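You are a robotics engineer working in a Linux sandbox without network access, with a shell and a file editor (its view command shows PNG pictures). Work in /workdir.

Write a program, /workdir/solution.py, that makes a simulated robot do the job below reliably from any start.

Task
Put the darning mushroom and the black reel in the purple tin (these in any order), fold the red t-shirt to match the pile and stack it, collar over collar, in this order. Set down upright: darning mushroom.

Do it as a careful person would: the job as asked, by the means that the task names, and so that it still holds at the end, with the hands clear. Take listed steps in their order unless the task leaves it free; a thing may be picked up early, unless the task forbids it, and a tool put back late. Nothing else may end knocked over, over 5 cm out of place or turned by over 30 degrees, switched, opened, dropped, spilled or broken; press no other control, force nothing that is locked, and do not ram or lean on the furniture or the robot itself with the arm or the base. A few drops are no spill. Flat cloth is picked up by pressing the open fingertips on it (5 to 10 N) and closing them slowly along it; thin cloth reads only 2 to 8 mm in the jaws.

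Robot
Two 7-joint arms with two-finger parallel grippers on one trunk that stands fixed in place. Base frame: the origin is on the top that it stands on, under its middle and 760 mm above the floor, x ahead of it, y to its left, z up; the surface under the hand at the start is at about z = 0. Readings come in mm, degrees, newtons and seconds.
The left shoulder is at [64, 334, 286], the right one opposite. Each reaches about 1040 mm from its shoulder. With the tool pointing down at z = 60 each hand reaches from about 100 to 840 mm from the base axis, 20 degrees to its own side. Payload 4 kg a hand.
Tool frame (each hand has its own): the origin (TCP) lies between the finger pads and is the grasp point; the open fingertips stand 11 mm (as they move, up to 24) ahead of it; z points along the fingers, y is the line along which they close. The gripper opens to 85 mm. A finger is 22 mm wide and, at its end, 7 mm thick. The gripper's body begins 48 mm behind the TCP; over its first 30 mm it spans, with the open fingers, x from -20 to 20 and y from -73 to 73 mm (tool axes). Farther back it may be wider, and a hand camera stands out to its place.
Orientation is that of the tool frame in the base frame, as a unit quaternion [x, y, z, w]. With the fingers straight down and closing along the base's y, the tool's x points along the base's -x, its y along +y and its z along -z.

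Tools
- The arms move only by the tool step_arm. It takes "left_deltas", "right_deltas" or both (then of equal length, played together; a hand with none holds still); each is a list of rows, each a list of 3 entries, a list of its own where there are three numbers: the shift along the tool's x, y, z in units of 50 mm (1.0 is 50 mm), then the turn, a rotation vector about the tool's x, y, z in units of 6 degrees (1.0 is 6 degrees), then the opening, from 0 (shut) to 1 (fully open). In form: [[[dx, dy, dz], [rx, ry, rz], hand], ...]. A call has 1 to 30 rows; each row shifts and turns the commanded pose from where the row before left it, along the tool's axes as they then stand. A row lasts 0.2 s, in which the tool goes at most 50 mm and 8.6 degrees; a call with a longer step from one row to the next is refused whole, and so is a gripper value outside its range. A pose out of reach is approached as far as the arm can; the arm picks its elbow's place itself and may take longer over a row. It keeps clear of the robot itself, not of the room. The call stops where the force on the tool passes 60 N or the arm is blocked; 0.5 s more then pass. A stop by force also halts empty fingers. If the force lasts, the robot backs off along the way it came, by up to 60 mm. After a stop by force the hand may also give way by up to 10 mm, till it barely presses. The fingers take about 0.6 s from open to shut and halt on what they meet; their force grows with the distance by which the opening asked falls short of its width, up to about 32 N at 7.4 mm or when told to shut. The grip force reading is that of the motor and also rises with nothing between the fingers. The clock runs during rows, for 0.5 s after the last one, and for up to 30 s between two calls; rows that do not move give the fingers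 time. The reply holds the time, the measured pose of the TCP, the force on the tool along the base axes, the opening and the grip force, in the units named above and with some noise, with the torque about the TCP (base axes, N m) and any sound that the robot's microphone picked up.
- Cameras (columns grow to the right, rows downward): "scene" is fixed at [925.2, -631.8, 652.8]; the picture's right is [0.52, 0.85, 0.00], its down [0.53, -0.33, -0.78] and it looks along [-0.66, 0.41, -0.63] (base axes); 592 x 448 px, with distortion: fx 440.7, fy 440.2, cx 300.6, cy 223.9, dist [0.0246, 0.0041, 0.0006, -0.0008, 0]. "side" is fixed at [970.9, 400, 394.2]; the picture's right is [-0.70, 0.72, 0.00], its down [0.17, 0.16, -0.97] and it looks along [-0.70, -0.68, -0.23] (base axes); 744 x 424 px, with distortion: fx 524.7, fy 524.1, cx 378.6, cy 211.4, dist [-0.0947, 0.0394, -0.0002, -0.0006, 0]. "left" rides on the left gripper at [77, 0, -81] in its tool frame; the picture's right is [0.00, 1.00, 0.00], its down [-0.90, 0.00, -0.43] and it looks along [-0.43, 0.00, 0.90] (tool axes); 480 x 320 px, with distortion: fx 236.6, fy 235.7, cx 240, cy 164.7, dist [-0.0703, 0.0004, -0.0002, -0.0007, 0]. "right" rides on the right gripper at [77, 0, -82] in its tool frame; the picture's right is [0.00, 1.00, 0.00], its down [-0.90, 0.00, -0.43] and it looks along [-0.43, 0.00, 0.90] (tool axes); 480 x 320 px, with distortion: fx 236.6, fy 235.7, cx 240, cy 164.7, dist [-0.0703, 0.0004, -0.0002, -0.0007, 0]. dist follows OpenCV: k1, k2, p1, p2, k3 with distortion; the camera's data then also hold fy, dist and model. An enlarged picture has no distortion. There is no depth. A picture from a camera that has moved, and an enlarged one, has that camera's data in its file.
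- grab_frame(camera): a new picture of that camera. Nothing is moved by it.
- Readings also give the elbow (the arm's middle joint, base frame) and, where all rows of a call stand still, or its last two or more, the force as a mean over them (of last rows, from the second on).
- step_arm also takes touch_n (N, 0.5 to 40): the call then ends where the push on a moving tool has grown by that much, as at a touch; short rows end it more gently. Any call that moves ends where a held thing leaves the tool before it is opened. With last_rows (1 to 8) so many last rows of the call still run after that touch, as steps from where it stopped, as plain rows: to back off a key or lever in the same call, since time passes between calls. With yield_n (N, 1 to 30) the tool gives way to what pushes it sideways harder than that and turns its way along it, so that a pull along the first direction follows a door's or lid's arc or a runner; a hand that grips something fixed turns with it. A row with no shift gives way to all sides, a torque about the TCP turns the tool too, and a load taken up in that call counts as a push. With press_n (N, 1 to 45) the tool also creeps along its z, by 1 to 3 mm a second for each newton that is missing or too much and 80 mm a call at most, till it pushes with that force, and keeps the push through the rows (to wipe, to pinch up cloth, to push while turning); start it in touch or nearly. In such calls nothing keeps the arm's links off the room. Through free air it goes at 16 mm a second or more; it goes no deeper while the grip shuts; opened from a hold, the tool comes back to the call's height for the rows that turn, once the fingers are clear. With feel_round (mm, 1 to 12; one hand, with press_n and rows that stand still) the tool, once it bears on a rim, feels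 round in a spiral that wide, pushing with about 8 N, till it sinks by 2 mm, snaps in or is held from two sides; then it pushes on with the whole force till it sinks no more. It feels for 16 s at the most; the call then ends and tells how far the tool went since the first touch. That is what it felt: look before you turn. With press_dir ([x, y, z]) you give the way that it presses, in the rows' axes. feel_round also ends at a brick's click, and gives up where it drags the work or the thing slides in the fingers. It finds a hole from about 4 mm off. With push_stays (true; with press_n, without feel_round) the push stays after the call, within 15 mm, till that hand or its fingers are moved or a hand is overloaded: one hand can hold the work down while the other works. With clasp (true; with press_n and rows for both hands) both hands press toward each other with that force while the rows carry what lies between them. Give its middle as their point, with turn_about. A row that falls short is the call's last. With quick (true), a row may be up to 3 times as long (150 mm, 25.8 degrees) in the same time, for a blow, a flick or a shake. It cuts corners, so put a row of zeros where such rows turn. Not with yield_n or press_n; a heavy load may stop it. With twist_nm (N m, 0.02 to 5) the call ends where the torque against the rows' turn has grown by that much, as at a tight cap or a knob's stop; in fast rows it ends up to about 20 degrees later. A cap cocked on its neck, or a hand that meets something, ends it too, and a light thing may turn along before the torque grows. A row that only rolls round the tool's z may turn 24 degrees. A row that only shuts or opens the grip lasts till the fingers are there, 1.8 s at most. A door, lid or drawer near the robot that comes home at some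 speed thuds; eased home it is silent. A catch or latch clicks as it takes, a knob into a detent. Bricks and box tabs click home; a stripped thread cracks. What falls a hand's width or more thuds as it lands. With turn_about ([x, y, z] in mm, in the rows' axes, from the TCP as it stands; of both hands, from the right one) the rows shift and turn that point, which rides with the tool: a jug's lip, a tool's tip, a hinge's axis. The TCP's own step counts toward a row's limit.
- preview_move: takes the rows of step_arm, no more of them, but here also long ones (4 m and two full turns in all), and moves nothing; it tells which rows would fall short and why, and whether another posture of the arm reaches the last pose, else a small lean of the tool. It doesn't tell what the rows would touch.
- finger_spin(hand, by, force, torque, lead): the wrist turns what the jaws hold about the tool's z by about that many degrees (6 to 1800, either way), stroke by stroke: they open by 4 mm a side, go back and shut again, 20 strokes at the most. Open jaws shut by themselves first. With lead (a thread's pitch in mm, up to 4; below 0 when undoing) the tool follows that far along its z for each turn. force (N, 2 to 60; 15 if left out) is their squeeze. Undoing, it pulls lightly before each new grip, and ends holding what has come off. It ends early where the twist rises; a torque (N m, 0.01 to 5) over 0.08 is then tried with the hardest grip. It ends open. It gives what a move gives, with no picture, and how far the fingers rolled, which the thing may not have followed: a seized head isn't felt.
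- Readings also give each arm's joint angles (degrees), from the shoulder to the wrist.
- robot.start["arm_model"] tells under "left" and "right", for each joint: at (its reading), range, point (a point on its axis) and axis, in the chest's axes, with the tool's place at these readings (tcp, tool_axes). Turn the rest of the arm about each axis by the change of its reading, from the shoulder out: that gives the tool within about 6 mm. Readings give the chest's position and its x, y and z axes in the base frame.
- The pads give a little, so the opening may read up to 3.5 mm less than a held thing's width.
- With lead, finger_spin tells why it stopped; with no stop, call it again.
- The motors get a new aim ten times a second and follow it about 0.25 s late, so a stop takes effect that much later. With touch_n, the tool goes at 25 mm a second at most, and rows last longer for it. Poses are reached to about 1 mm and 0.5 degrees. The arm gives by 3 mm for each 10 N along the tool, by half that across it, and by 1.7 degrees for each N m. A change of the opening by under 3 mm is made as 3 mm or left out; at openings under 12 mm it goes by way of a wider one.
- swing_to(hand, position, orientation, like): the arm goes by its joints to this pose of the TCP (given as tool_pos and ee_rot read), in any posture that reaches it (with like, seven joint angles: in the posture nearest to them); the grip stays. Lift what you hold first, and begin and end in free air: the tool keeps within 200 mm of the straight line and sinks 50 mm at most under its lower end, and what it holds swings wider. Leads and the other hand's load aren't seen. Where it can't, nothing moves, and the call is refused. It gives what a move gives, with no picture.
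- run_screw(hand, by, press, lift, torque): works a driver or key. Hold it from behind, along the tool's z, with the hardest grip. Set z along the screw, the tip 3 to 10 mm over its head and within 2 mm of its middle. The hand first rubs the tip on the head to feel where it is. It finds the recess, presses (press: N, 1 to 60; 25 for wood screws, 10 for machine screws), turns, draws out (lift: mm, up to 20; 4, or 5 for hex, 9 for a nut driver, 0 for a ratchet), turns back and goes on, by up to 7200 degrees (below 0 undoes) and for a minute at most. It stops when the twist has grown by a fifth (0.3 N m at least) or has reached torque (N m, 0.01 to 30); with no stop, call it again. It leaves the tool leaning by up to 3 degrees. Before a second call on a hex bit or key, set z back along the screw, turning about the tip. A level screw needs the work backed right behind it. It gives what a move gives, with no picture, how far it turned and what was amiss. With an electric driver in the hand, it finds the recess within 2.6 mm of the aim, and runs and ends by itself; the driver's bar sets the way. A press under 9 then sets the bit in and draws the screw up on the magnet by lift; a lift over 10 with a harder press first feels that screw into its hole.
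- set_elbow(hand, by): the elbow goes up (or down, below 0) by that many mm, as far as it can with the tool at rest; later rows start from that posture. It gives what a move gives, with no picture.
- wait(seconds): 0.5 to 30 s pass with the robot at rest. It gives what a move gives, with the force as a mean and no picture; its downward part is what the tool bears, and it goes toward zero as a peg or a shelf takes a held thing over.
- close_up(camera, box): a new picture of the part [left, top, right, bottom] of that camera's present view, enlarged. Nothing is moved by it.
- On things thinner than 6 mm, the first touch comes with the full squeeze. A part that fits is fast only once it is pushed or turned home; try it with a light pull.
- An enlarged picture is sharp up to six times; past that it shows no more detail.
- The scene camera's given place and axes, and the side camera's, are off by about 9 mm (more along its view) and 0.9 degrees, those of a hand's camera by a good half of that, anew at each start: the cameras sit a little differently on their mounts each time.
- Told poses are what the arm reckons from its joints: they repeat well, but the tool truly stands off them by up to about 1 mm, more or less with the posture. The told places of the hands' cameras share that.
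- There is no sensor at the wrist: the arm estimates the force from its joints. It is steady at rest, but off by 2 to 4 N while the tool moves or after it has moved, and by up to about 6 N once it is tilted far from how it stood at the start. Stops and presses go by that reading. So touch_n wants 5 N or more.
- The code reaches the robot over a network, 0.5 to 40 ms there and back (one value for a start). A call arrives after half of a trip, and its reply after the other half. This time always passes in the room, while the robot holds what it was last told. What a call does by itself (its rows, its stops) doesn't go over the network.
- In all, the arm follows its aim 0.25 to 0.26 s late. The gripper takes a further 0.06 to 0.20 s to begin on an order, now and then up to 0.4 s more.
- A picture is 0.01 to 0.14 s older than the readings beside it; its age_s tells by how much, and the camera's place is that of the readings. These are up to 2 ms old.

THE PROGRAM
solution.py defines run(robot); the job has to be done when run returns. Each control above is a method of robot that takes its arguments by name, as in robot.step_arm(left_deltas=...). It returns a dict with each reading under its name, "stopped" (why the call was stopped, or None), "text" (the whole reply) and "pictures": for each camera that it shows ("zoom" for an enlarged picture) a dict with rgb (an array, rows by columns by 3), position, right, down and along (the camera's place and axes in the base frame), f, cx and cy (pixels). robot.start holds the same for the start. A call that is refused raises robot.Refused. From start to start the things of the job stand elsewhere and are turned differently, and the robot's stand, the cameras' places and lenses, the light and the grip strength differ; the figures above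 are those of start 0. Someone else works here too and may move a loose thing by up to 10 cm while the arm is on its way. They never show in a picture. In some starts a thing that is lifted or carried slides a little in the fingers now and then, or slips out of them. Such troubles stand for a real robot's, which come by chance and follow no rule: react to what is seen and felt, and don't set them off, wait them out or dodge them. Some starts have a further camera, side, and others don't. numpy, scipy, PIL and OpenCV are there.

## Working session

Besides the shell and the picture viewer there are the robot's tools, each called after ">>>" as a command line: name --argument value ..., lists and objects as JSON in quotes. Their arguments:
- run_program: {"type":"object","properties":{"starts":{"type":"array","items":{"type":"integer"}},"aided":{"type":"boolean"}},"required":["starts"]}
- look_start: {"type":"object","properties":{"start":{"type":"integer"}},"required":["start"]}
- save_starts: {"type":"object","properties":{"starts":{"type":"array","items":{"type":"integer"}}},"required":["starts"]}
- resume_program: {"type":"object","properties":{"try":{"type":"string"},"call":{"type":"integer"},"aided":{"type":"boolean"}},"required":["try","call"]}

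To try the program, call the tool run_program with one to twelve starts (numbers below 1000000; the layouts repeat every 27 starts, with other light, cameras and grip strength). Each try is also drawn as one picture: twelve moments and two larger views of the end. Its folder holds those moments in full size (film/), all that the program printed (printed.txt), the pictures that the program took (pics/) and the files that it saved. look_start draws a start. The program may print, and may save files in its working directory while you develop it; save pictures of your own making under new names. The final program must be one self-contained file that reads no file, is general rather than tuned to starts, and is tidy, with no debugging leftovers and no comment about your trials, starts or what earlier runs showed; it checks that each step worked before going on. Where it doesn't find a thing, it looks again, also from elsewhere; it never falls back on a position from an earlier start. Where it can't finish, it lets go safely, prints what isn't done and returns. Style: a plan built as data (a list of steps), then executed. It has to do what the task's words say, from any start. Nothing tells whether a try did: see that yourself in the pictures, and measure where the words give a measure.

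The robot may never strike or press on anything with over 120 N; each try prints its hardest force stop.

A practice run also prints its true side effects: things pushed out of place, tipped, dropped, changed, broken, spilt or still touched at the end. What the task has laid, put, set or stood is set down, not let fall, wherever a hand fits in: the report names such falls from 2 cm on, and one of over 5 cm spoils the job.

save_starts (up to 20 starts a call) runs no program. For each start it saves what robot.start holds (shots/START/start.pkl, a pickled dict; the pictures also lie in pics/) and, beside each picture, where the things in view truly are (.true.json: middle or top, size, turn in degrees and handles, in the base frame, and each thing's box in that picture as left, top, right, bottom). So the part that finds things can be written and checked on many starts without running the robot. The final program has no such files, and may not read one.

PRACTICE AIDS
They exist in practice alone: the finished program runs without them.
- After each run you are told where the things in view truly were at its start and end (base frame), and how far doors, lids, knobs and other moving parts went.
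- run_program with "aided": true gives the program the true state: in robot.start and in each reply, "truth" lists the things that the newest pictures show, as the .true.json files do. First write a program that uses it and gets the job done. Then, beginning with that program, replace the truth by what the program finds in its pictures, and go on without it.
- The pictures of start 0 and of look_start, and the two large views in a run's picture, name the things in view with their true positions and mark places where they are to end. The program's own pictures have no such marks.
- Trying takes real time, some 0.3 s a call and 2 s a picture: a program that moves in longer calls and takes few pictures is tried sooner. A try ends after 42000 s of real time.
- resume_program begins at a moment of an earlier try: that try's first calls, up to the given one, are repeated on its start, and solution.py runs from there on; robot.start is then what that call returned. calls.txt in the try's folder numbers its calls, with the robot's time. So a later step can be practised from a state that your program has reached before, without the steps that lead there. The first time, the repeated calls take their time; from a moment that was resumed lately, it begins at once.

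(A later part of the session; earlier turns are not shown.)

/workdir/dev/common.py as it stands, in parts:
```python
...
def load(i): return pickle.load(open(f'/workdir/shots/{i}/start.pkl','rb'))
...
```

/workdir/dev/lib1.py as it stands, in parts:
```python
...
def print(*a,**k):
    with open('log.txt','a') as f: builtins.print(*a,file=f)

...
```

View /workdir/start0/pics/000_scene.png

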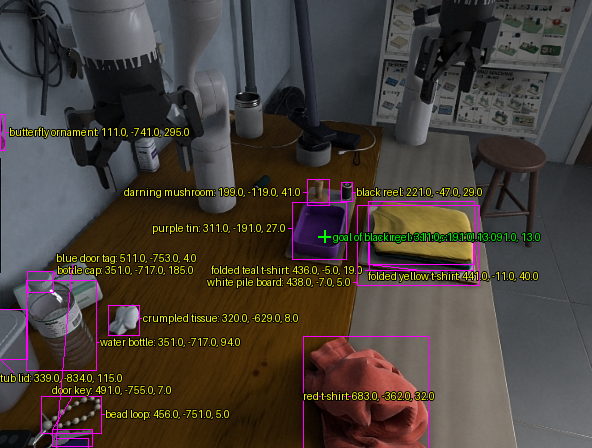

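```bash
cd /workdir; cat dev/mont.py dev/top.py; ls shots/1 shots/1/pics; python3 -c "
import json;d=json.load(open([f for f in __import__('glob').glob('shots/1/pics/*scene*.true.json')][0]));print(json.dumps(d)[:4000])"
```

```text
import sys,pickle,glob,numpy as np,cv2
from PIL import Image
def mont(files,out,h=330,cols=4,gamma=.75):
    ims=[]
    for f in files:
        im=pickle.load(open(f,'rb'))['rgb'] if f.endswith('pkl') else np.array(Image.open(f).convert('RGB'))
        im=(255*(im/255.)**gamma).astype('u1'); w=int(h*1.5)
        k=min(h/im.shape[0],w/im.shape[1]); im=cv2.resize(im,None,fx=k,fy=k,interpolation=cv2.INTER_AREA)
        o=np.zeros((h,w,3),'u1'); o[:im.shape[0],:im.shape[1]]=im[:h,:w]
        p=f.split('/'); cv2.putText(o,[x for x in p if 'start' in x][0].split('start')[1]+' '+p[-1][:-4],(3,14),0,.5,(255,255,0),1); ims.append(o)
    while len(ims)%cols: ims.append(ims[0]*0)
    Image.fromarray(np.vstack([np.hstack(ims[i:i+cols]) for i in range(0,len(ims),cols)])).save(out)
if __name__=='__main__':
    mont([f for g in sys.argv[3:] for f in sorted(glob.glob(g))],'/workdir/view/a.png',int(sys.argv[1]),int(sys.argv[2]))
import sys,pickle,glob,numpy as np,cv2
from PIL import Image
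from common import proj
def top(p,x0=40,x1=640,y0=-440,y1=220,s=2,z=5):
    xs=np.arange(x0,x1,s); ys=np.arange(y0,y1,s); Y,X=np.meshgrid(ys,xs)
    P=np.stack([X,Y,X*0+z],-1).reshape(-1,3).astype(float); uv=proj(p,P)[0].reshape(X.shape+(2,)).astype('f4')
    im=cv2.remap(p['rgb'],uv[...,0],uv[...,1],cv2.INTER_LINEAR); im=(255*(im/255.)**.75).astype('u1')
    for t in p.get('truth') or []:
        if t['name']=='red t-shirt':
            for k,c in enumerate(t['own_corners']+[t['neck']]):
                q=(int((c[1]-y0)/s),int((c[0]-x0)/s)); cv2.circle(im,q,2,(0,255,0),-1); cv2.putText(im,'0123N'[k],(q[0]+3,q[1]),0,.45,(0,255,255),1)
    return im
if __name__=='__main__':
    s=float(sys.argv[1]); cols=int(sys.argv[2]); ims=[]
    for g in sys.argv[3:]:
        for f in sorted(glob.glob(g)):
            im=top(pickle.load(open(f,'rb')),s=s); p=f.split('/'); cv2.putText(im,p[-2].split('start')[1]+' '+p[-1][:-4],(3,14),0,.45,(255,255,0),1); ims.append(im)
    while len(ims)%cols: ims.append(ims[0]*0)
    Image.fromarray(np.vstack([np.hstack(ims[i:i+cols]) for i in range(0,len(ims),cols)])).save('/workdir/view/a.png')
shots/1:
pics
start.pkl

shots/1/pics:
000_left.json
000_left.png
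000_left.true.json
000_right.json
000_right.png
000_right.true.json
000_scene.json
000_scene.png
000_scene.true.json
000_side.json
000_side.png
000_side.true.json
{"time_s": 0.0, "things": [{"name": "darning mushroom", "centre": [157.0, 375.0, 41.0], "size": [54.0, 54.0, 64.0], "yaw": 90.0, "tilt": 0, "foot_top_z": [9.0, 73.0], "box": [411, 270, 439, 305]}, {"name": "purple tin", "top": [185.0, 245.0, 13.0], "size": [144.0, 94.0], "yaw": 90.0}, {"name": "black reel", "centre": [223.0, 410.0, 29.0], "size": [25.0, 24.0, 40.0], "yaw": 90.0, "tilt": 0, "foot_top_z": [9.0, 49.0], "box": [438, 305, 455, 329]}, {"name": "red t-shirt", "centre": [333.0, -121.0, 32.0], "corners": [[232.0, -70.0, 4.0], [381.0, -238.0, 8.0], [431.0, -165.0, 2.0], [262.0, -21.0, 4.0]], "top_z": 111.0, "own_corners": [[254.0, -125.0, 1.0], [326.0, -116.0, 1.0], [382.0, -219.0, 1.0], [278.0, -44.0, 1.0]], "lies_open": 0.2, "neck": [417.0, -143.0, 5.0], "box": [76, 284, 215, 380]}, {"name": "folded yellow t-shirt", "centre": [404.0, 280.0, 40.0], "size": [189.0, 229.0, 21.0], "yaw": 91.0, "tilt": 0, "foot_top_z": [30.0, 51.0], "box": [310, 330, 431, 453]}, {"name": "folded teal t-shirt", "centre": [405.0, 288.0, 19.0], "size": [189.0, 229.0, 21.0], "yaw": 89.0, "tilt": 0, "foot_top_z": [7.0, 31.0], "box": [311, 358, 432, 453]}, {"name": "white pile board", "centre": [405.0, 285.0, 5.0], "size": [220.0, 250.0, 9.0], "yaw": 90.0, "tilt": 0, "foot_top_z": [0.0, 9.0], "box": [292, 333, 446, 453]}, {"name": "wrist strap", "centre": [224.0, 630.0, 2.0], "corners": [[209.0, 666.0, 2.0], [226.0, 588.0, 2.0], [234.0, 590.0, 2.0], [223.0, 668.0, 2.0]], "top_z": 2.0, "box": [544, 337, 595, 348]}, {"name": "small work board", "centre": [185.0, 300.0, 5.0], "size": [280.0, 125.0, 9.0], "yaw": 90.0, "tilt": 0, "foot_top_z":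 [0.0, 9.0], "box": [310, 277, 461, 339]}, {"name": "charging cable plug", "centre": [175.0, 648.0, 3.0], "size": [11.0, 6.0, 30.0], "yaw": 126.0, "tilt": 90, "foot_top_z": [0.0, 6.0], "box": [564, 317, 580, 330]}, {"name": "purple tin", "centre": [185.0, 245.0, 27.0], "size": [150.0, 100.0, 36.0], "yaw": 90.0, "tilt": 0, "foot_top_z": [9.0, 45.0], "box": [317, 267, 398, 321]}]}
```

```bash
cd /workdir; ls runs/007_start23 | head -80; python3 - <<'E'
import sys; sys.path.insert(0,'dev')
from PIL import Image
import numpy as np,cv2
ims=[]
for i in (1,2,3,4,5,8,9,11,12,16,19,24):
    im=np.array(Image.open(f'shots/{i}/pics/000_scene.png').convert('RGB')); im=(255*(im/255.)**.7).astype('u1')
    k=min(330/im.shape[0],440/im.shape[1]); im=cv2.resize(im,None,fx=k,fy=k,interpolation=cv2.INTER_AREA); o=np.zeros((330,440,3),'u1'); o[:im.shape[0],:im.shape[1]]=im
    cv2.putText(o,str(i),(3,14),0,.5,(255,255,0),1); ims.append(o)
Image.fromarray(np.vstack([np.hstack(ims[i:i+4]) for i in range(0,12,4)])).save('view/a.png')
E
```

```text
calls.txt
film
film.png
log.txt
p000_heap0_left.pkl
p001_heap1_left.pkl
p002_hang_scene.pkl
p003_hang_side.pkl
p004_hang_left.pkl
p005_line_scene.pkl
p006_line_left.pkl
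p007_line_right.pkl
p008_line_zleft.pkl
p009_line_zright.pkl
p010_ends0_left.pkl
p011_ends0_right.pkl
p012_ends1_left.pkl
p013_ends1_right.pkl
p014_spread_scene.pkl
p015_spread_side.pkl
p016_diag_scene.pkl
p017_diag_left.pkl
p018_diag_right.pkl
p019_diag_zleft.pkl
p020_diag_zright.pkl
p021_side0_left.pkl
p022_side0_right.pkl
p023_side1_left.pkl
p024_side1_right.pkl
p025_raised_scene.pkl
p026_raised_side.pkl
p027_raised_left.pkl
p028_raised_right.pkl
p029_laid_scene.pkl
p030_laid_side.pkl
p031_laid_left.pkl
p032_laid_right.pkl
p033_flat_scene.pkl
p034_flat_left.pkl
p035_flat_right.pkl
p036_flat_zleft.pkl
p037_flat_zright.pkl
p038_fold0_left.pkl
p039_fold0_right.pkl
p040_fold1_left.pkl
p041_fold1_right.pkl
p042_over_scene.pkl
p043_over_side.pkl
p044_over_left.pkl
p045_over_right.pkl
p046_let_scene.pkl
p047_let_side.pkl
p048_folded_scene.pkl
p049_folded_left.pkl
p050_folded_right.pkl
p051_folded_zleft.pkl
p052_folded_zright.pkl
p053_fold0_left.pkl
p054_fold0_right.pkl
p055_fold1_left.pkl
p056_fold1_right.pkl
p057_over_scene.pkl
p058_over_side.pkl
p059_over_left.pkl
p060_over_right.pkl
p061_let_scene.pkl
p062_let_side.pkl
p063_folded_scene.pkl
p064_folded_left.pkl
p065_folded_right.pkl
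p066_folded_zleft.pkl
p067_folded_zright.pkl
pics
printed.txt
solution.py
```

View /workdir/view/a.png

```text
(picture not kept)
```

```bash
cd /workdir; cat dev/e3.py
```

```text
VAR={(420,465):dict(w=185,rt=0,press=0,tilt=0,gap=40,ins=28),(370,505):dict(w=185,rt=35,press=0,tilt=0,gap=40,ins=28),(422,622):dict(k=3,w=170,rt=35,press=1,tilt=30,gap=40,ins=28),
 (413,471):dict(w=185,rt=35,press=1,tilt=0,gap=30,ins=20),(398,484):dict(w=170,rt=0,press=1,tilt=30,gap=50,ins=35),(420,464):dict(k=3,w=170,rt=35,press=0,tilt=0,gap=30,ins=20),
 (426,620):dict(w=185,rt=35,press=1,tilt=30,gap=40,ins=28),(411,518):dict(w=170,rt=50,press=0,tilt=0,gap=50,ins=35),(479,495):dict(k=3,w=185,rt=50,press=1,tilt=0,gap=40,ins=28),(400,614):dict(w=170,rt=20,press=0,tilt=40,gap=40,ins=28)}
def pinch_pose(h,edge,inw,gap,ins,want=(0,0),lean=0):
    c=edge[:2]+inw*(ins-gap/2); p=np.r_[c,24.]
    t=best_tilt(h,p,np.array(want,float),perp(inw)); a=np.radians(np.linalg.norm(t))
    p[2]=tip(gap)*np.cos(a)+10*np.sin(a)+.5; p[:2]-=unit(t)*(tip(gap)*np.sin(a)-10*np.cos(a)*min(1,a/.2))
    br=bearing(h,p,t)+lean
    return np.r_[p,br+wrap(ang(inw)+90-br,180),t,gap]
def pinch(b,Q,inw,tag):
    b.go(tag+' over',**{h:[moved(q,(0,0,130)),moved(q,(0,0,45)),moved(q,(0,0,12)),q] for h,q in Q.items()})
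    b.pic(tag+'0',*Q)
    b.go(tag+' shut',rows=5,**{h:moved(q,np.r_[inw[h]*(q[6]/2-2),1.5],0) for h,q in Q.items()})
    b.pic(tag+'1',*Q)
def release(b,tag,back,hands=HANDS,gap=32):
    b.go(tag+' open',**{h:[moved(b.q[h],(0,0,1),gap),moved(b.q[h],(0,0,2),gap),moved(b.q[h],(0,0,3),gap),moved(b.q[h],np.r_[back*4,8],gap),moved(b.q[h],np.r_[back*25,35],gap),moved(b.q[h],np.r_[back*30,120],gap)] for h in hands})
def look(b,tag):
    b.go(tag+' look',left=pose('left',[300,130,400],-70,22*dirv(-70),85),right=pose('right',[300,-330,400],60,22*dirv(60),85))
    t=b.pic(tag,'scene','left','right')
    b.zoom(tag,'left',(0,0,480,320)); b.zoom(tag,'right',(120,40,360,200))
    return np.array(t['own_corners']+[t['neck']])
def carry(b,P,rel,want=None):
    a=ang(P['left'][:2]-P['right'][:2])
    return {h:pose(h,P[h],a+rel[h],want=(want or {}).get(h,(0,0))) for h in HANDS}
def run(robot):
    print('wall',time.strftime('%H:%M:%S'))
    b=Bot(robot); V=VAR[tuple(int(v) for v in robot.start['left_tool_pos'][:2])]; print(V)
    t=[t for t in robot.start['truth'] if t['name']=='red t-shirt'][0]
    c=np.array(t['centre']); KK=V.get('k',2); q=np.array(t['own_corners'][KK]); u=unit((c-q)[:2])
    Q={'left':pinch_pose('left',q,u,40,28)}
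    b.go('ready',left=[pose('left',[420,250,330],gap=40),moved(Q['left'],(0,0,200))],right=[pose('right',[450,-300,330],gap=85),pose('right',[480,-480,300],gap=85)])
    pinch(b,Q,{'left':u},'heap')
    yaw=b.q['left'][3]
    P=lambda p,y:pose('left',p,y)
    y2=-75
    b.go('lift',left=[P(np.r_[b.q['left'][:2],330],yaw),P([400,-230,560],(yaw+y2)/2)],right=pose('right',[400,-620,300],gap=85))
    b.pic('hang','scene','side','left')
    b.go('drag',step=40,left=[P([410,-330,500],y2),P([400,-230,370],y2),P([370,-20,130],y2),P([350,110,40],y2)])
    release(b,'drag',np.array([0,.3]),('left',))
    C=look(b,'line'); k=KK; u=unit((C[k]-C[k-2])[:2]); a0=ang(u)
    tg={'left':(C[k,:2],-u),'right':(C[k-2,:2],u)}
    Q={h:pinch_pose(h,*tg[h],40,28) for h in HANDS}
    pinch(b,Q,{h:tg[h][1] for h in HANDS},'ends')
    rel={h:b.q[h][3]-a0 for h in HANDS}
    dist=np.linalg.norm(b.q['left'][:3]-b.q['right'][:3]); print('dist',dist)
    b.go('up',**{h:pose(h,b.q[h][:3]+[0,0,120],b.q[h][3]) for h in HANDS})
    for i in range(4):
        b.go('stretch',hold=2,**{h:moved(b.q[h],np.r_[-tg[h][1]*8,0]) for h in HANDS})
        f=(np.array(b.last['right_ft_force'])-b.last['left_ft_force'])[:2]@u/2; print('tension',f)
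        if i==0: f0=f
        if f-f0>2.5 or f>5: break
    dist=np.linalg.norm(b.q['left'][:3]-b.q['right'][:3])-8; print('dist',dist)
    e=dirv(102); n=-perp(e)
    def pair(m,z,d): return {'left':np.r_[m+e*d/2,z],'right':np.r_[m-e*d/2,z]}
    M=np.array([245,-110.])
    W={'left':-25*e,'right':25*e}
    path=[carry(b,pair(M+n*a,z,dist-s),rel,W) for a,z,s in((300,440,30),(330,340,5),(200,200,5),(70,90,5),(0,40,5))]
    b.go('spread',**path[0]); b.pic('spread','scene','side')
    b.go('lay',step=35,**{h:[p[h] for p in path[1:]] for h in HANDS})
    release(b,'lay',-n*.3)
    C=look(b,'diag')
    # hem corner 0 and the sleeve on its side
    A,S=C[k-2,:2],C[5-k,:2]; e=unit(S-A); n=perp(e)*np.sign(perp(e)@(C[4,:2]-A))
    nS=unit(n+.3*-e); tg={'left':(S-e*25,n),'right':(A+e*14+n*3,n)}
    if e[1]<-.75: tg={'left':tg['right'],'right':tg['left']}; sl='right'
    else: sl='left'
    a0=ang(tg['left'][0]-tg['right'][0]); a0=90+wrap(a0-90)
    Q={h:pinch_pose(h,*tg[h],50,35,want=15*dirv(a0)*(1 if h=='right' else -1),lean=(a0-90)/2) for h in HANDS}
    pinch(b,Q,{h:tg[h][1] for h in HANDS},'side')
    rel={h:b.q[h][3]-a0 for h in HANDS}; dist=np.linalg.norm(b.q['left'][:2]-b.q['right'][:2]); print('dist',dist,'rel',rel)
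    e=dirv(97); n=-perp(e); M=np.array([185,-125.]); W={'left':-15*e,'right':15*e}
    def sided(a,z,dx,dz):
        P=pair(M+n*a,z,dist*.96); s=1 if sl=='left' else -1
        P['left']+=s*np.r_[-n*dx,dz]/2; P['right']-=s*np.r_[-n*dx,dz]/2
        return {h:pose(h,P[h],ang(e)+rel[h],want=W[h]) for h in HANDS}
    up={h:pose(h,np.r_[b.q[h][:2],250],b.q[h][3]) for h in HANDS}
    path=[up,sided(300,480,0,70),sided(440,470,0,70)]
    b.go('raise',**{h:[p[h] for p in path] for h in HANDS}); b.pic('raised','scene','side','left','right')
    path=[sided(400,350,10,60),sided(230,190,45,45),sided(80,80,65,20),sided(0,36,72,0)]
    b.go('lay',step=35,**{h:[p[h] for p in path] for h in HANDS}); b.pic('laid','scene','side','left','right')
    release(b,'lay',-n*.2)
    C=look(b,'flat')
    hem=(C[0,:2]+C[1,:2])/2; u=unit(C[4,:2]-hem); O=hem
    print('hem',np.linalg.norm(C[0]-C[1]),'span',np.linalg.norm(C[2]-C[3]),'len',np.linalg.norm(C[4,:2]-hem))
    for i,j in sorted([(0,3),(1,2)],key=lambda p:C[p[0],0]):
        o=perp(u)*np.sign(perp(u)@(C[i,:2]-O)); gap,ins=V['gap'],V['ins']
        pts=[C[i,:2]+u*16,C[j,:2]-u*35-o*12]; pts.sort(key=lambda p:-p[1]); pts=dict(zip(HANDS,pts)); e=u*np.sign(u[1])
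        W={'left':-V['tilt']*e,'right':0*e}
        Q={h:pinch_pose(h,pts[h],-o,gap,ins,want=W[h]) for h in HANDS}
        pinch(b,Q,{h:-o for h in HANDS},'fold')
        way={}
        for h in HANDS:
            q=b.q[h]; r=(pts[h]-O)@o-ins-V['w']/2; z0=q[2]; way[h]=[]
            base=q[:2]-o*r; tipoff=24*zaxis(q[4:6])
            for a in(30,60,90,120,150,180):
                f=a/180; t=best_tilt(h,np.r_[base,60],q[4:6]+o*V['rt']*f)
                p=np.r_[base+o*(r*np.cos(np.radians(a))+8*f),z0+.85*r*np.sin(np.radians(a))+14*f]+tipoff-24*zaxis(t)
                way[h].append(np.r_[p,q[3],t,0])
        b.go('fold',step=30,**way); b.pic('over','scene','side','left','right')
        release(b,'fold',-o,gap=25)
        b.pic('let','scene','side')
        if V['press']:
            way={}
            for h in HANDS:
                p=O+u*((pts[h]-O)@u)+o*(V['w']/2-12); q=pinch_pose(h,p,-o,0,0); q[3]=b.q[h][3]
                way[h]=[moved(q,(0,0,70)),moved(q,(0,0,25)),moved(q,(0,0,4)),moved(q,(0,0,3)),moved(q,(0,0,30)),moved(q,(0,0,120))]
            b.go('press',**way)
        C2=look(b,'folded')
    print('wall',time.strftime('%H:%M:%S'))
```

```bash
cd /workdir/dev; python3 top.py 1.8 5 '../runs/007_start23/*_line_left.pkl' '../runs/007_start23/*_diag_left.pkl' '../runs/007_start23/*_flat_left.pkl' '../runs/007_start23/*_folded_left.pkl' '../runs/007_start16/*_line_left.pkl' '../runs/007_start16/*_diag_left.pkl' '../runs/007_start16/*_flat_left.pkl' '../runs/007_start16/*_folded_left.pkl'  '../runs/007_start7/*_line_left.pkl' '../runs/007_start7/*_diag_left.pkl' '../runs/007_start7/*_flat_left.pkl' '../runs/007_start7/*_folded_left.pkl'
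```

```text
(no output)
```

View /workdir/view/a.png

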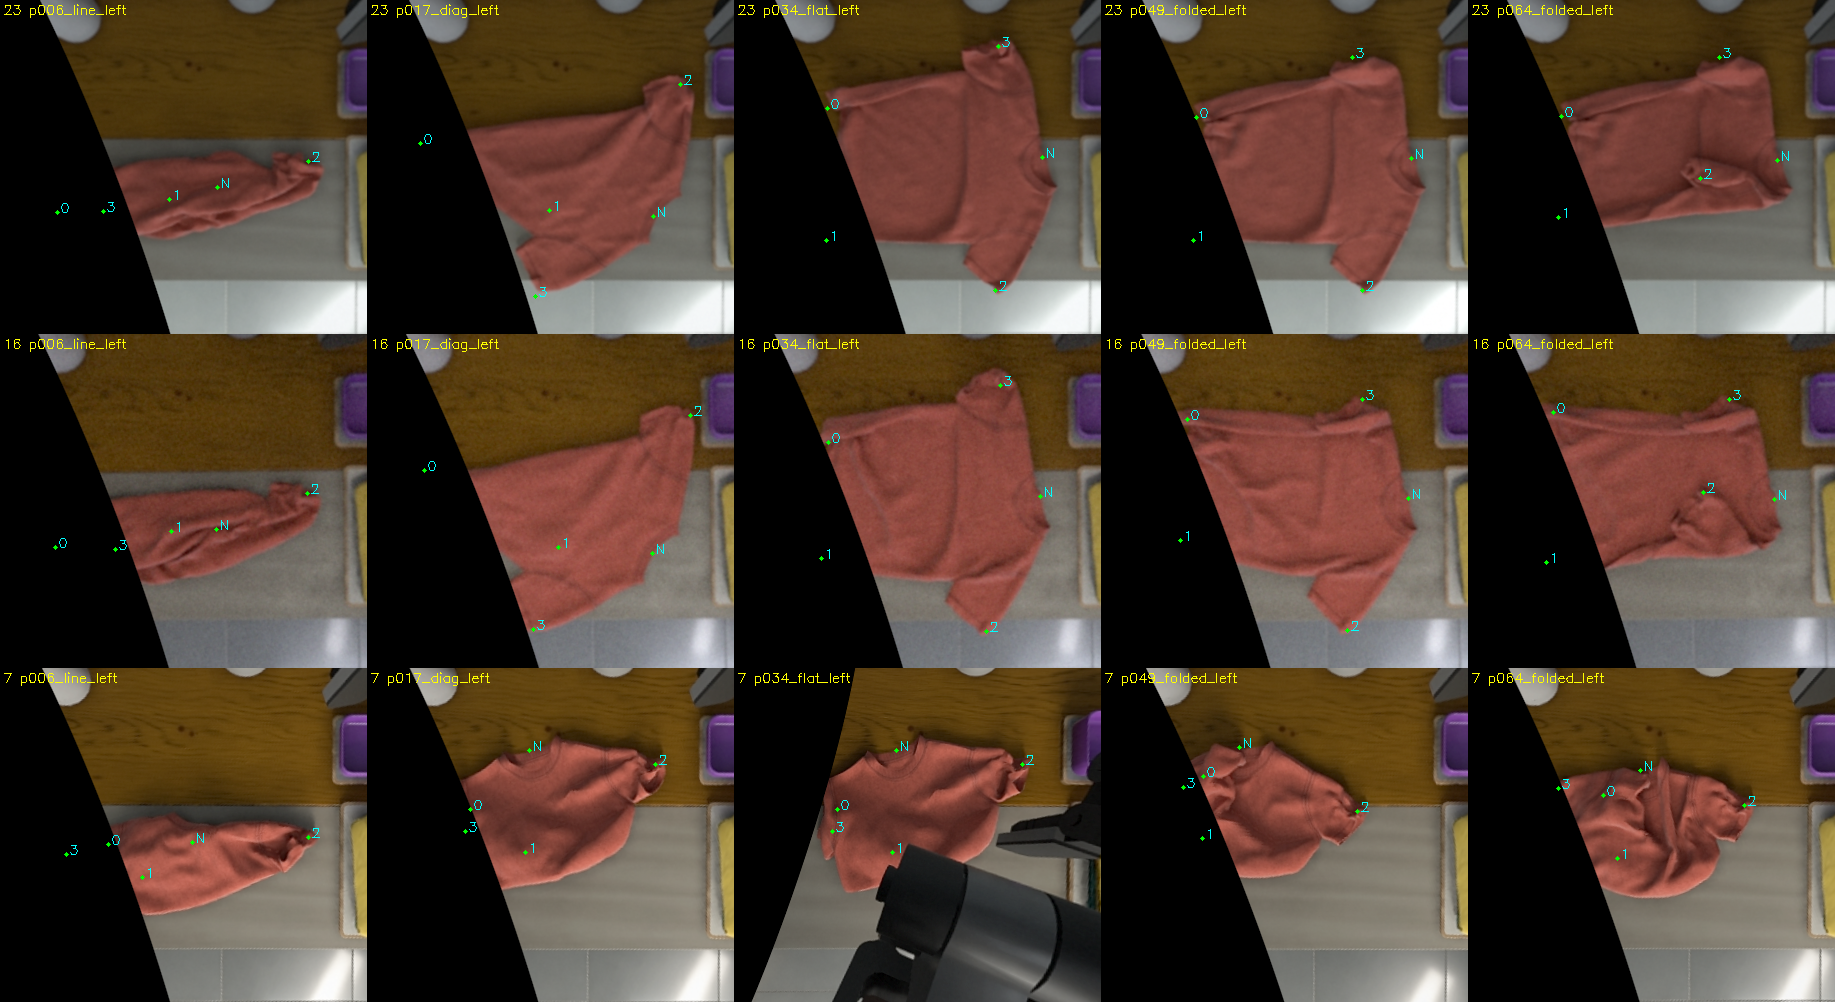

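```bash
cd /workdir; python3 - <<'E'
import json,glob,numpy as np,cv2
from PIL import Image
ims=[]
for i in range(27):
  for cam in ('left','right'):
    T=json.load(open(f'shots/{i}/pics/000_{cam}.true.json'))['things']
    b=[t['box'] for t in T if t['name'] in('darning mushroom','black reel') and 'box' in t]
    if len(b)==2:
        b=np.array(b); c=(b[:,:2].min(0)+b[:,2:].max(0))//2
        im=np.array(Image.open(f'shots/{i}/pics/000_{cam}.png').convert('RGB')); im=np.pad(im,((60,60),(60,60),(0,0)))
        o=cv2.resize(im[c[1]+20:c[1]+100,c[0]+20:c[0]+100],(240,240),interpolation=cv2.INTER_CUBIC); o=(255*(o/255.)**.75).astype('u1'); cv2.putText(o,f'{i}{cam}',(3,14),0,.5,(255,255,0),1); ims.append(o)
ims=ims[:14]
for i in (1,3,5,8,12,16,24):
    T=json.load(open(f'shots/{i}/pics/000_scene.true.json'))['things']
    b=np.array([t['box'] for t in T if t['name'] in('darning mushroom','black reel') and 'box' in t]); c=(b[:,:2].min(0)+b[:,2:].max(0))//2
    im=np.array(Image.open(f'shots/{i}/pics/000_scene.png').convert('RGB')); im=np.pad(im,((60,60),(60,60),(0,0)))
    o=cv2.resize(im[c[1]+20:c[1]+100,c[0]+20:c[0]+100],(240,240),interpolation=cv2.INTER_CUBIC); o=(255*(o/255.)**.75).astype('u1'); ims.append(o)
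while len(ims)%7: ims.append(ims[0]*0)
Image.fromarray(np.vstack([np.hstack(ims[i:i+7]) for i in range(0,len(ims),7)])).save('view/b.png')
E
python3 dev/mont.py 300 4 'runs/007_start23/*flat_z*' 'runs/007_start16/*flat_z*' 'runs/007_start7/*diag_z*' 'runs/007_start23/*diag_z*'
```

```text
(no output)
```

View /workdir/view/b.png

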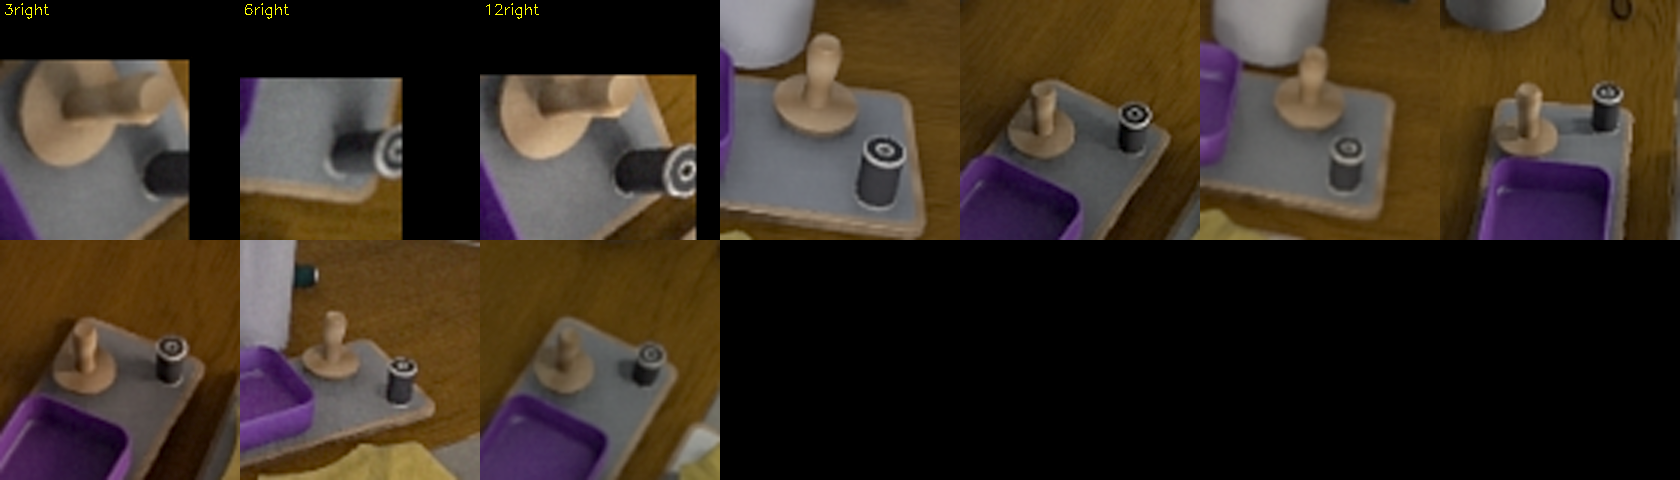

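View /workdir/view/a.png

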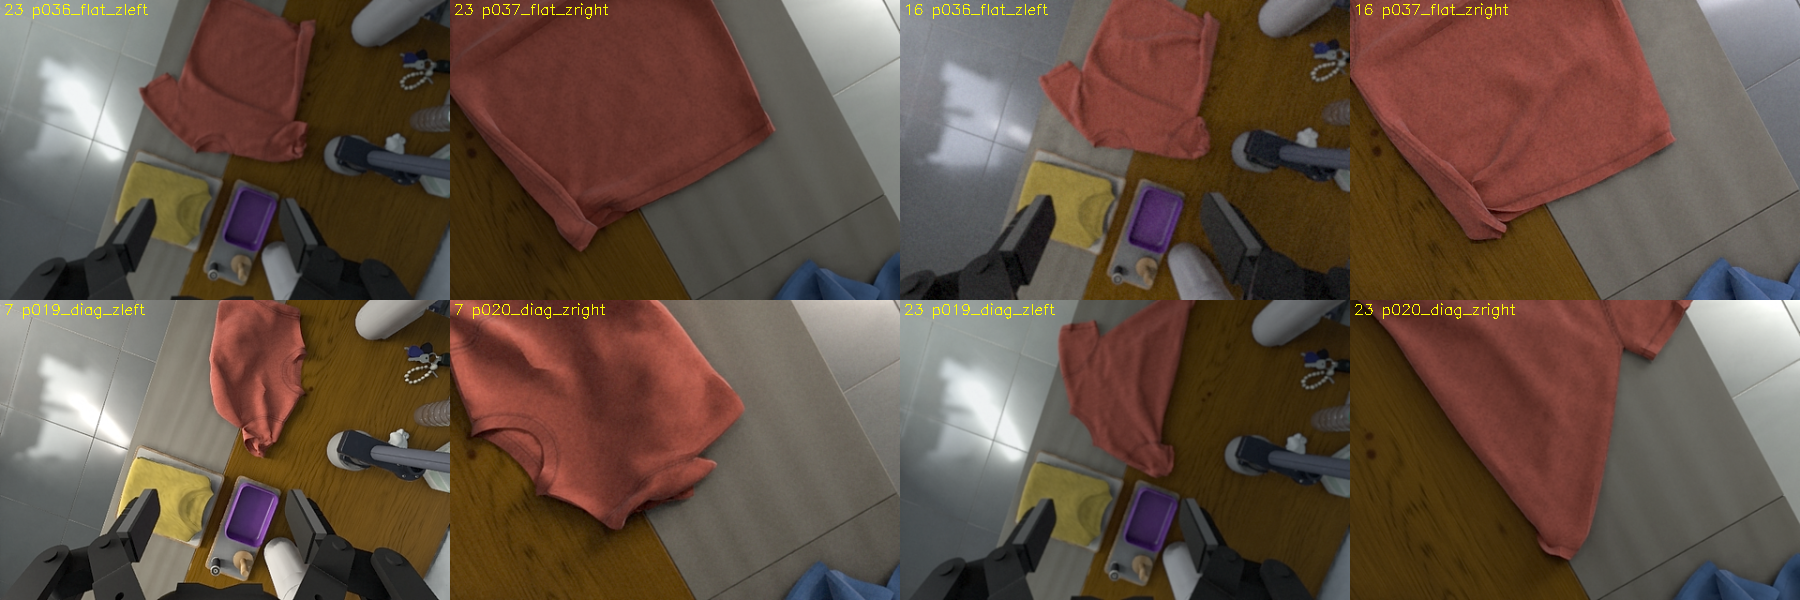

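```bash
cd /workdir; for s in 7 16 23 2; do grep -E "^(heap|ends|side|fold) (over|shut)" runs/007_start$s/log.txt | sed -E 's/ j\[[^]]*\]//g' | cut -c1-150 | head -12; echo; done; python3 - <<'E'
import pickle,numpy as np,glob
from scipy.spatial.transform import Rotation as R
np.set_printoptions(precision=2,suppress=True)
for i in (0,1,5,11,12,20):
    s=pickle.load(open(f'shots/{i}/start.pkl','rb')); p=s['pictures']['left']; X=R.from_quat(s['left_ee_rot']).as_matrix()
    print(i,(np.array(p['position'])-s['left_tool_pos'])@X,np.array(p['along'])@X,p['f'],p['rgb'].shape,list(s['pictures']),s['pictures']['scene']['rgb'].shape)
print(s['arm_model']['left']['range'],s['arm_model']['left']['point'],s['arm_model']['right']['point'])
for f in glob.glob('runs/007_start23/*flat_z*'):
    p=pickle.load(open(f,'rb')); print({k:(v.shape if k=='rgb' else v) for k,v in p.items()})
print(s['pictures']['left'].keys())
E
```

```text
heap over [71s] t=10.8  | l [ 378 -212 25] e3 F[-2 0 4] g40.3/0 | r [ 481 -479 303] e3 F[-1 1 0] g85.1/0
heap shut [62s] t=12.3  | l [ 372 -199 26] e4 F[ 1 -1 7] g4.2/36 | r [ 481 -479 303] e3 F[-1 1 -1] g85.1/0
ends over [24s] t=30.8  | l [341 105 26] e3 F[-3 0 9] g40.3/2 | r [ 352 -236 28] e4 F[-2 2 12] g40.7/2
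ends shut [113s] t=32.8  | l [344 90 28] e3 F[ 0 4 16] g4.2/36 | r [ 353 -221 29] e5 F[-2 -6 22] g5.3/8
side over [13s] t=52.3  | l [ 333 -181 174] e167 F[ 22 40 -10] g52.4/0 | r [ 301 -263 176] e155 F[-23 -41 10] g52.4/1
side shut [2s] t=53.0 stopped in row 1 (left hand): the arm was blocked (hand on the other arm); the commanded pose is now the measured one | l [ 334 
fold over [42s] t=63.1  | l [ 283 -251 31] e16 F[ 0 2 -1] g49.8/0 | r [ 376 -242 24] e12 F[-4 0 27] g52.8/7
fold shut [122s] t=65.4  | l [ 291 -218 29] e5 F[1 0 3] g5.7/27 | r [ 382 -232 28] e6 F[-2 -2 36] g6.5/29
fold over [28s] t=77.4  | l [234 48 22] e1 F[0 0 1] g50.2/0 | r [ 348 -155 26] e4 F[-3 -2 14] g51.3/4
fold shut [107s] t=79.5  | l [228 28 25] e2 F[0 3 7] g0.0/26 | r [ 344 -173 30] e8 F[ 2 6 26] g4.6/21

heap over [93s] t=10.8  | l [ 340 -224 29] e6 F[-1 2 11] g39.7/2 | r [ 482 -479 301] e2 F[0 2 2] g85.1/0
heap shut [60s] t=12.4  | l [ 338 -213 30] e9 F[ 2 -4 18] g5.8/5 | r [ 482 -478 301] e3 F[1 1 1] g85.1/0
ends over [23s] t=31.1  | l [324 105 26] e2 F[ 0 -1 9] g40.6/1 | r [ 422 -332 25] e2 F[ 0 -1 6] g40.3/1
ends shut [67s] t=32.7  | l [328 88 28] e3 F[ 0 4 15] g4.8/11 | r [ 417 -316 26] e2 F[ 2 -4 8] g2.6/42
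side over [24s] t=54.6  | l [ 543 -150 24] e2 F[ 1 -1 2] g49.6/1 | r [ 287 -320 23] e1 F[2 1 6] g50.6/0
side shut [54s] t=56.2  | l [ 531 -132 27] e5 F[ 2 -4 5] g3.5/13 | r [ 276 -301 26] e3 F[ 4 -6 7] g4.5/15
fold over [28s] t=74.0  | l [152 8 26] e2 F[-1 0 7] g40.0/1 | r [ 244 -253 28] e3 F[ 1 2 12] g40.3/2
fold shut [92s] t=76.2  | l [170 7 28] e3 F[-1 -1 14] g3.5/42 | r [ 260 -252 29] e4 F[-6 0 20] g4.8/11
fold over [17s] t=88.8  | l [558 -20 27] e3 F[0 0 5] g40.6/0 | r [ 437 -271 26] e3 F[0 0 6] g40.0/0
fold shut [46s] t=90.4  | l [541 -18 28] e3 F[ 3 -1 7] g1.9/39 | r [ 420 -272 27] e3 F[5 1 8] g0.0/18

heap over [91s] t=10.8  | l [ 339 -225 28] e6 F[-2 1 8] g40.0/2 | r [ 482 -479 301] e2 F[2 1 0] g85.3/0
heap shut [57s] t=12.4  | l [ 338 -212 30] e7 F[ 0 -2 16] g3.2/42 | r [ 482 -479 301] e2 F[2 1 0] g85.3/0
ends over [23s] t=31.9  | l [328 107 26] e2 F[-2 1 8] g40.7/1 | r [ 417 -327 25] e3 F[-1 0 7] g40.7/1
ends shut [106s] t=34.0  | l [332 91 28] e3 F[-1 3 12] g3.6/42 | r [ 416 -313 27] e2 F[ 1 -3 11] g2.9/42
side over [29s] t=56.1  | l [ 541 -149 24] e3 F[-1 0 5] g50.0/1 | r [ 296 -325 26] e4 F[ 1 0 10] g50.4/3
side shut [79s] t=58.2  | l [ 530 -131 28] e4 F[ 0 -1 9] g4.0/10 | r [ 287 -310 29] e5 F[ 1 -6 25] g4.0/9
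fold over [62s] t=77.1  | l [146 5 26] e3 F[0 1 7] g40.0/1 | r [ 241 -252 27] e3 F[ 2 -1 10] g40.3/2
fold shut [105s] t=79.4  | l [163 7 27] e3 F[-4 0 12] g4.0/42 | r [ 260 -250 29] e3 F[-2 -2 20] g4.7/9
fold over [21s] t=88.7  | l [545 -2 26] e4 F[0 0 5] g40.0/2 | r [ 465 -260 26] e3 F[ 1 -2 6] g40.3/2
fold shut [56s] t=90.3  | l [528 -1 27] e2 F[3 1 6] g2.5/42 | r [ 449 -263 28] e4 F[ 5 0 11] g3.2/42

heap over [26s] t=10.7  | l [280 -50 26] e3 F[1 0 9] g40.0/1 | r [ 480 -480 300] e0 F[-1 2 0] g85.1/0
heap shut [58s] t=12.3  | l [288 -64 27] e3 F[-1 4 15] g3.9/10 | r [ 480 -480 300] e0 F[-1 2 0] g85.1/0
ends over [31s] t=32.1  | l [324 117 26] e3 F[-2 0 6] g40.0/1 | r [ 363 -304 26] e2 F[-2 0 6] g40.0/0
ends shut [102s] t=34.2  | l [327 102 27] e3 F[ 0 2 12] g3.9/9 | r [ 362 -288 27] e3 F[-1 -4 13] g2.0/36
side over [9s] t=54.5  | l [ 420 -235 150] e129 F[ 1 20 -8] g49.6/0 | r [ 317 -318 156] e134 F[ -1 -20 8] g50.1/0
side shut [4s] t=55.8  | l [ 418 -235 134] e110 F[ 3 19 3] g39.5/0 | r [ 314 -318 145] e123 F[ -3 -18 -1] g40.0/0
fold over [29s] t=65.1  | l [194 89 28] e3 F[ 2 3 11] g40.9/2 | r [ 279 -166 29] e4 F[-2 -4 12] g40.9/2
fold shut [95s] t=67.2  | l [179 82 29] e5 F[ 6 2 18] g3.9/28 | r [ 266 -170 30] e6 F[ 5 0 22] g2.0/10
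fold over [28s] t=78.3  | l [ 478 -276 24] e2 F[ 1 -1 1] g39.5/0 | r [ 315 -312 26] e3 F[-4 0 10] g40.0/1
fold shut [68s] t=80.4  | l [ 496 -269 26] e1 F[-1 -1 2] g0.0/29 | r [ 333 -306 28] e2 F[-6 -1 13] g3.9/14

0 [ 76.8   0.4 -80.8] [-0.43 -0.    0.9 ] 236.6 (320, 480, 3) ['scene', 'right', 'left', 'side'] (448, 592, 3)
1 [ 76.34  -0.35 -81.05] [-0.43  0.    0.9 ] 236.6 (320, 480, 3) ['scene', 'right', 'left', 'side'] (448, 592, 3)
5 [ 77.4   0.2 -81.3] [-0.43  0.    0.9 ] 236.6 (320, 480, 3) ['scene', 'right', 'left', 'side'] (448, 592, 3)
11 [ 77.1   0.1 -81.1] [-0.43  0.    0.9 ] 236.6 (320, 480, 3) ['scene', 'right', 'left', 'side'] (448, 592, 3)
12 [ 77.6   0.4 -80.9] [-0.43 -0.    0.9 ] 236.6 (320, 480, 3) ['scene', 'right', 'left', 'side'] (448, 592, 3)
20 [ 78.1  -0.4 -80.5] [-0.43 -0.    0.9 ] 236.6 (320, 480, 3) ['scene', 'right', 'left', 'side'] (448, 592, 3)
[[-175.0, 175.0], [-126.0, 126.0], [-175.0, 175.0], [2.0, 145.0], [-175.0, 175.0], [-117.0, 117.0], [-175.0, 175.0]] [[60.0, 330.0, -128.3], [63.1, 334.4, 0.0], [176.6, 260.8, 161.3], [281.5, 178.4, 324.2], [393.1, 3.4, 304.2], [452.3, -83.8, 293.3], [452.1, -83.8, 125.8]] [[60.0, -330.0, -128.3], [62.5, -334.7, 0.0], [113.3, -315.0, 203.3], [164.7, -284.5, 405.2], [338.2, -399.9, 396.1], [424.6, -460.9, 392.3], [424.9, -460.8, 224.8]]
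{'position': array([314.1,  90.8, 499.6]), 'right': array([-0.94, -0.34, -0.  ]), 'down': array([-0.34,  0.94,  0.06]), 'along': array([-0.02,  0.06, -1.  ]), 'f': 202.0, 'cx': 238.8, 'cy': 165.1, 'age_s': 0.05, 'rgb': (320, 480, 3)}
{'position': array([ 320.4, -293.8,  503.6]), 'right': array([ 0.87, -0.5 ,  0.  ]), 'down': array([-0.5 , -0.86,  0.06]), 'along': array([-0.03, -0.06, -1.  ]), 'f': 453.9, 'cx': 239.4, 'cy': 250.4, 'age_s': 0.039, 'rgb': (320, 480, 3)}
dict_keys(['position', 'right', 'down', 'along', 'f', 'cx', 'cy', 'fy', 'dist', 'model', 'age_s', 'rgb'])
```

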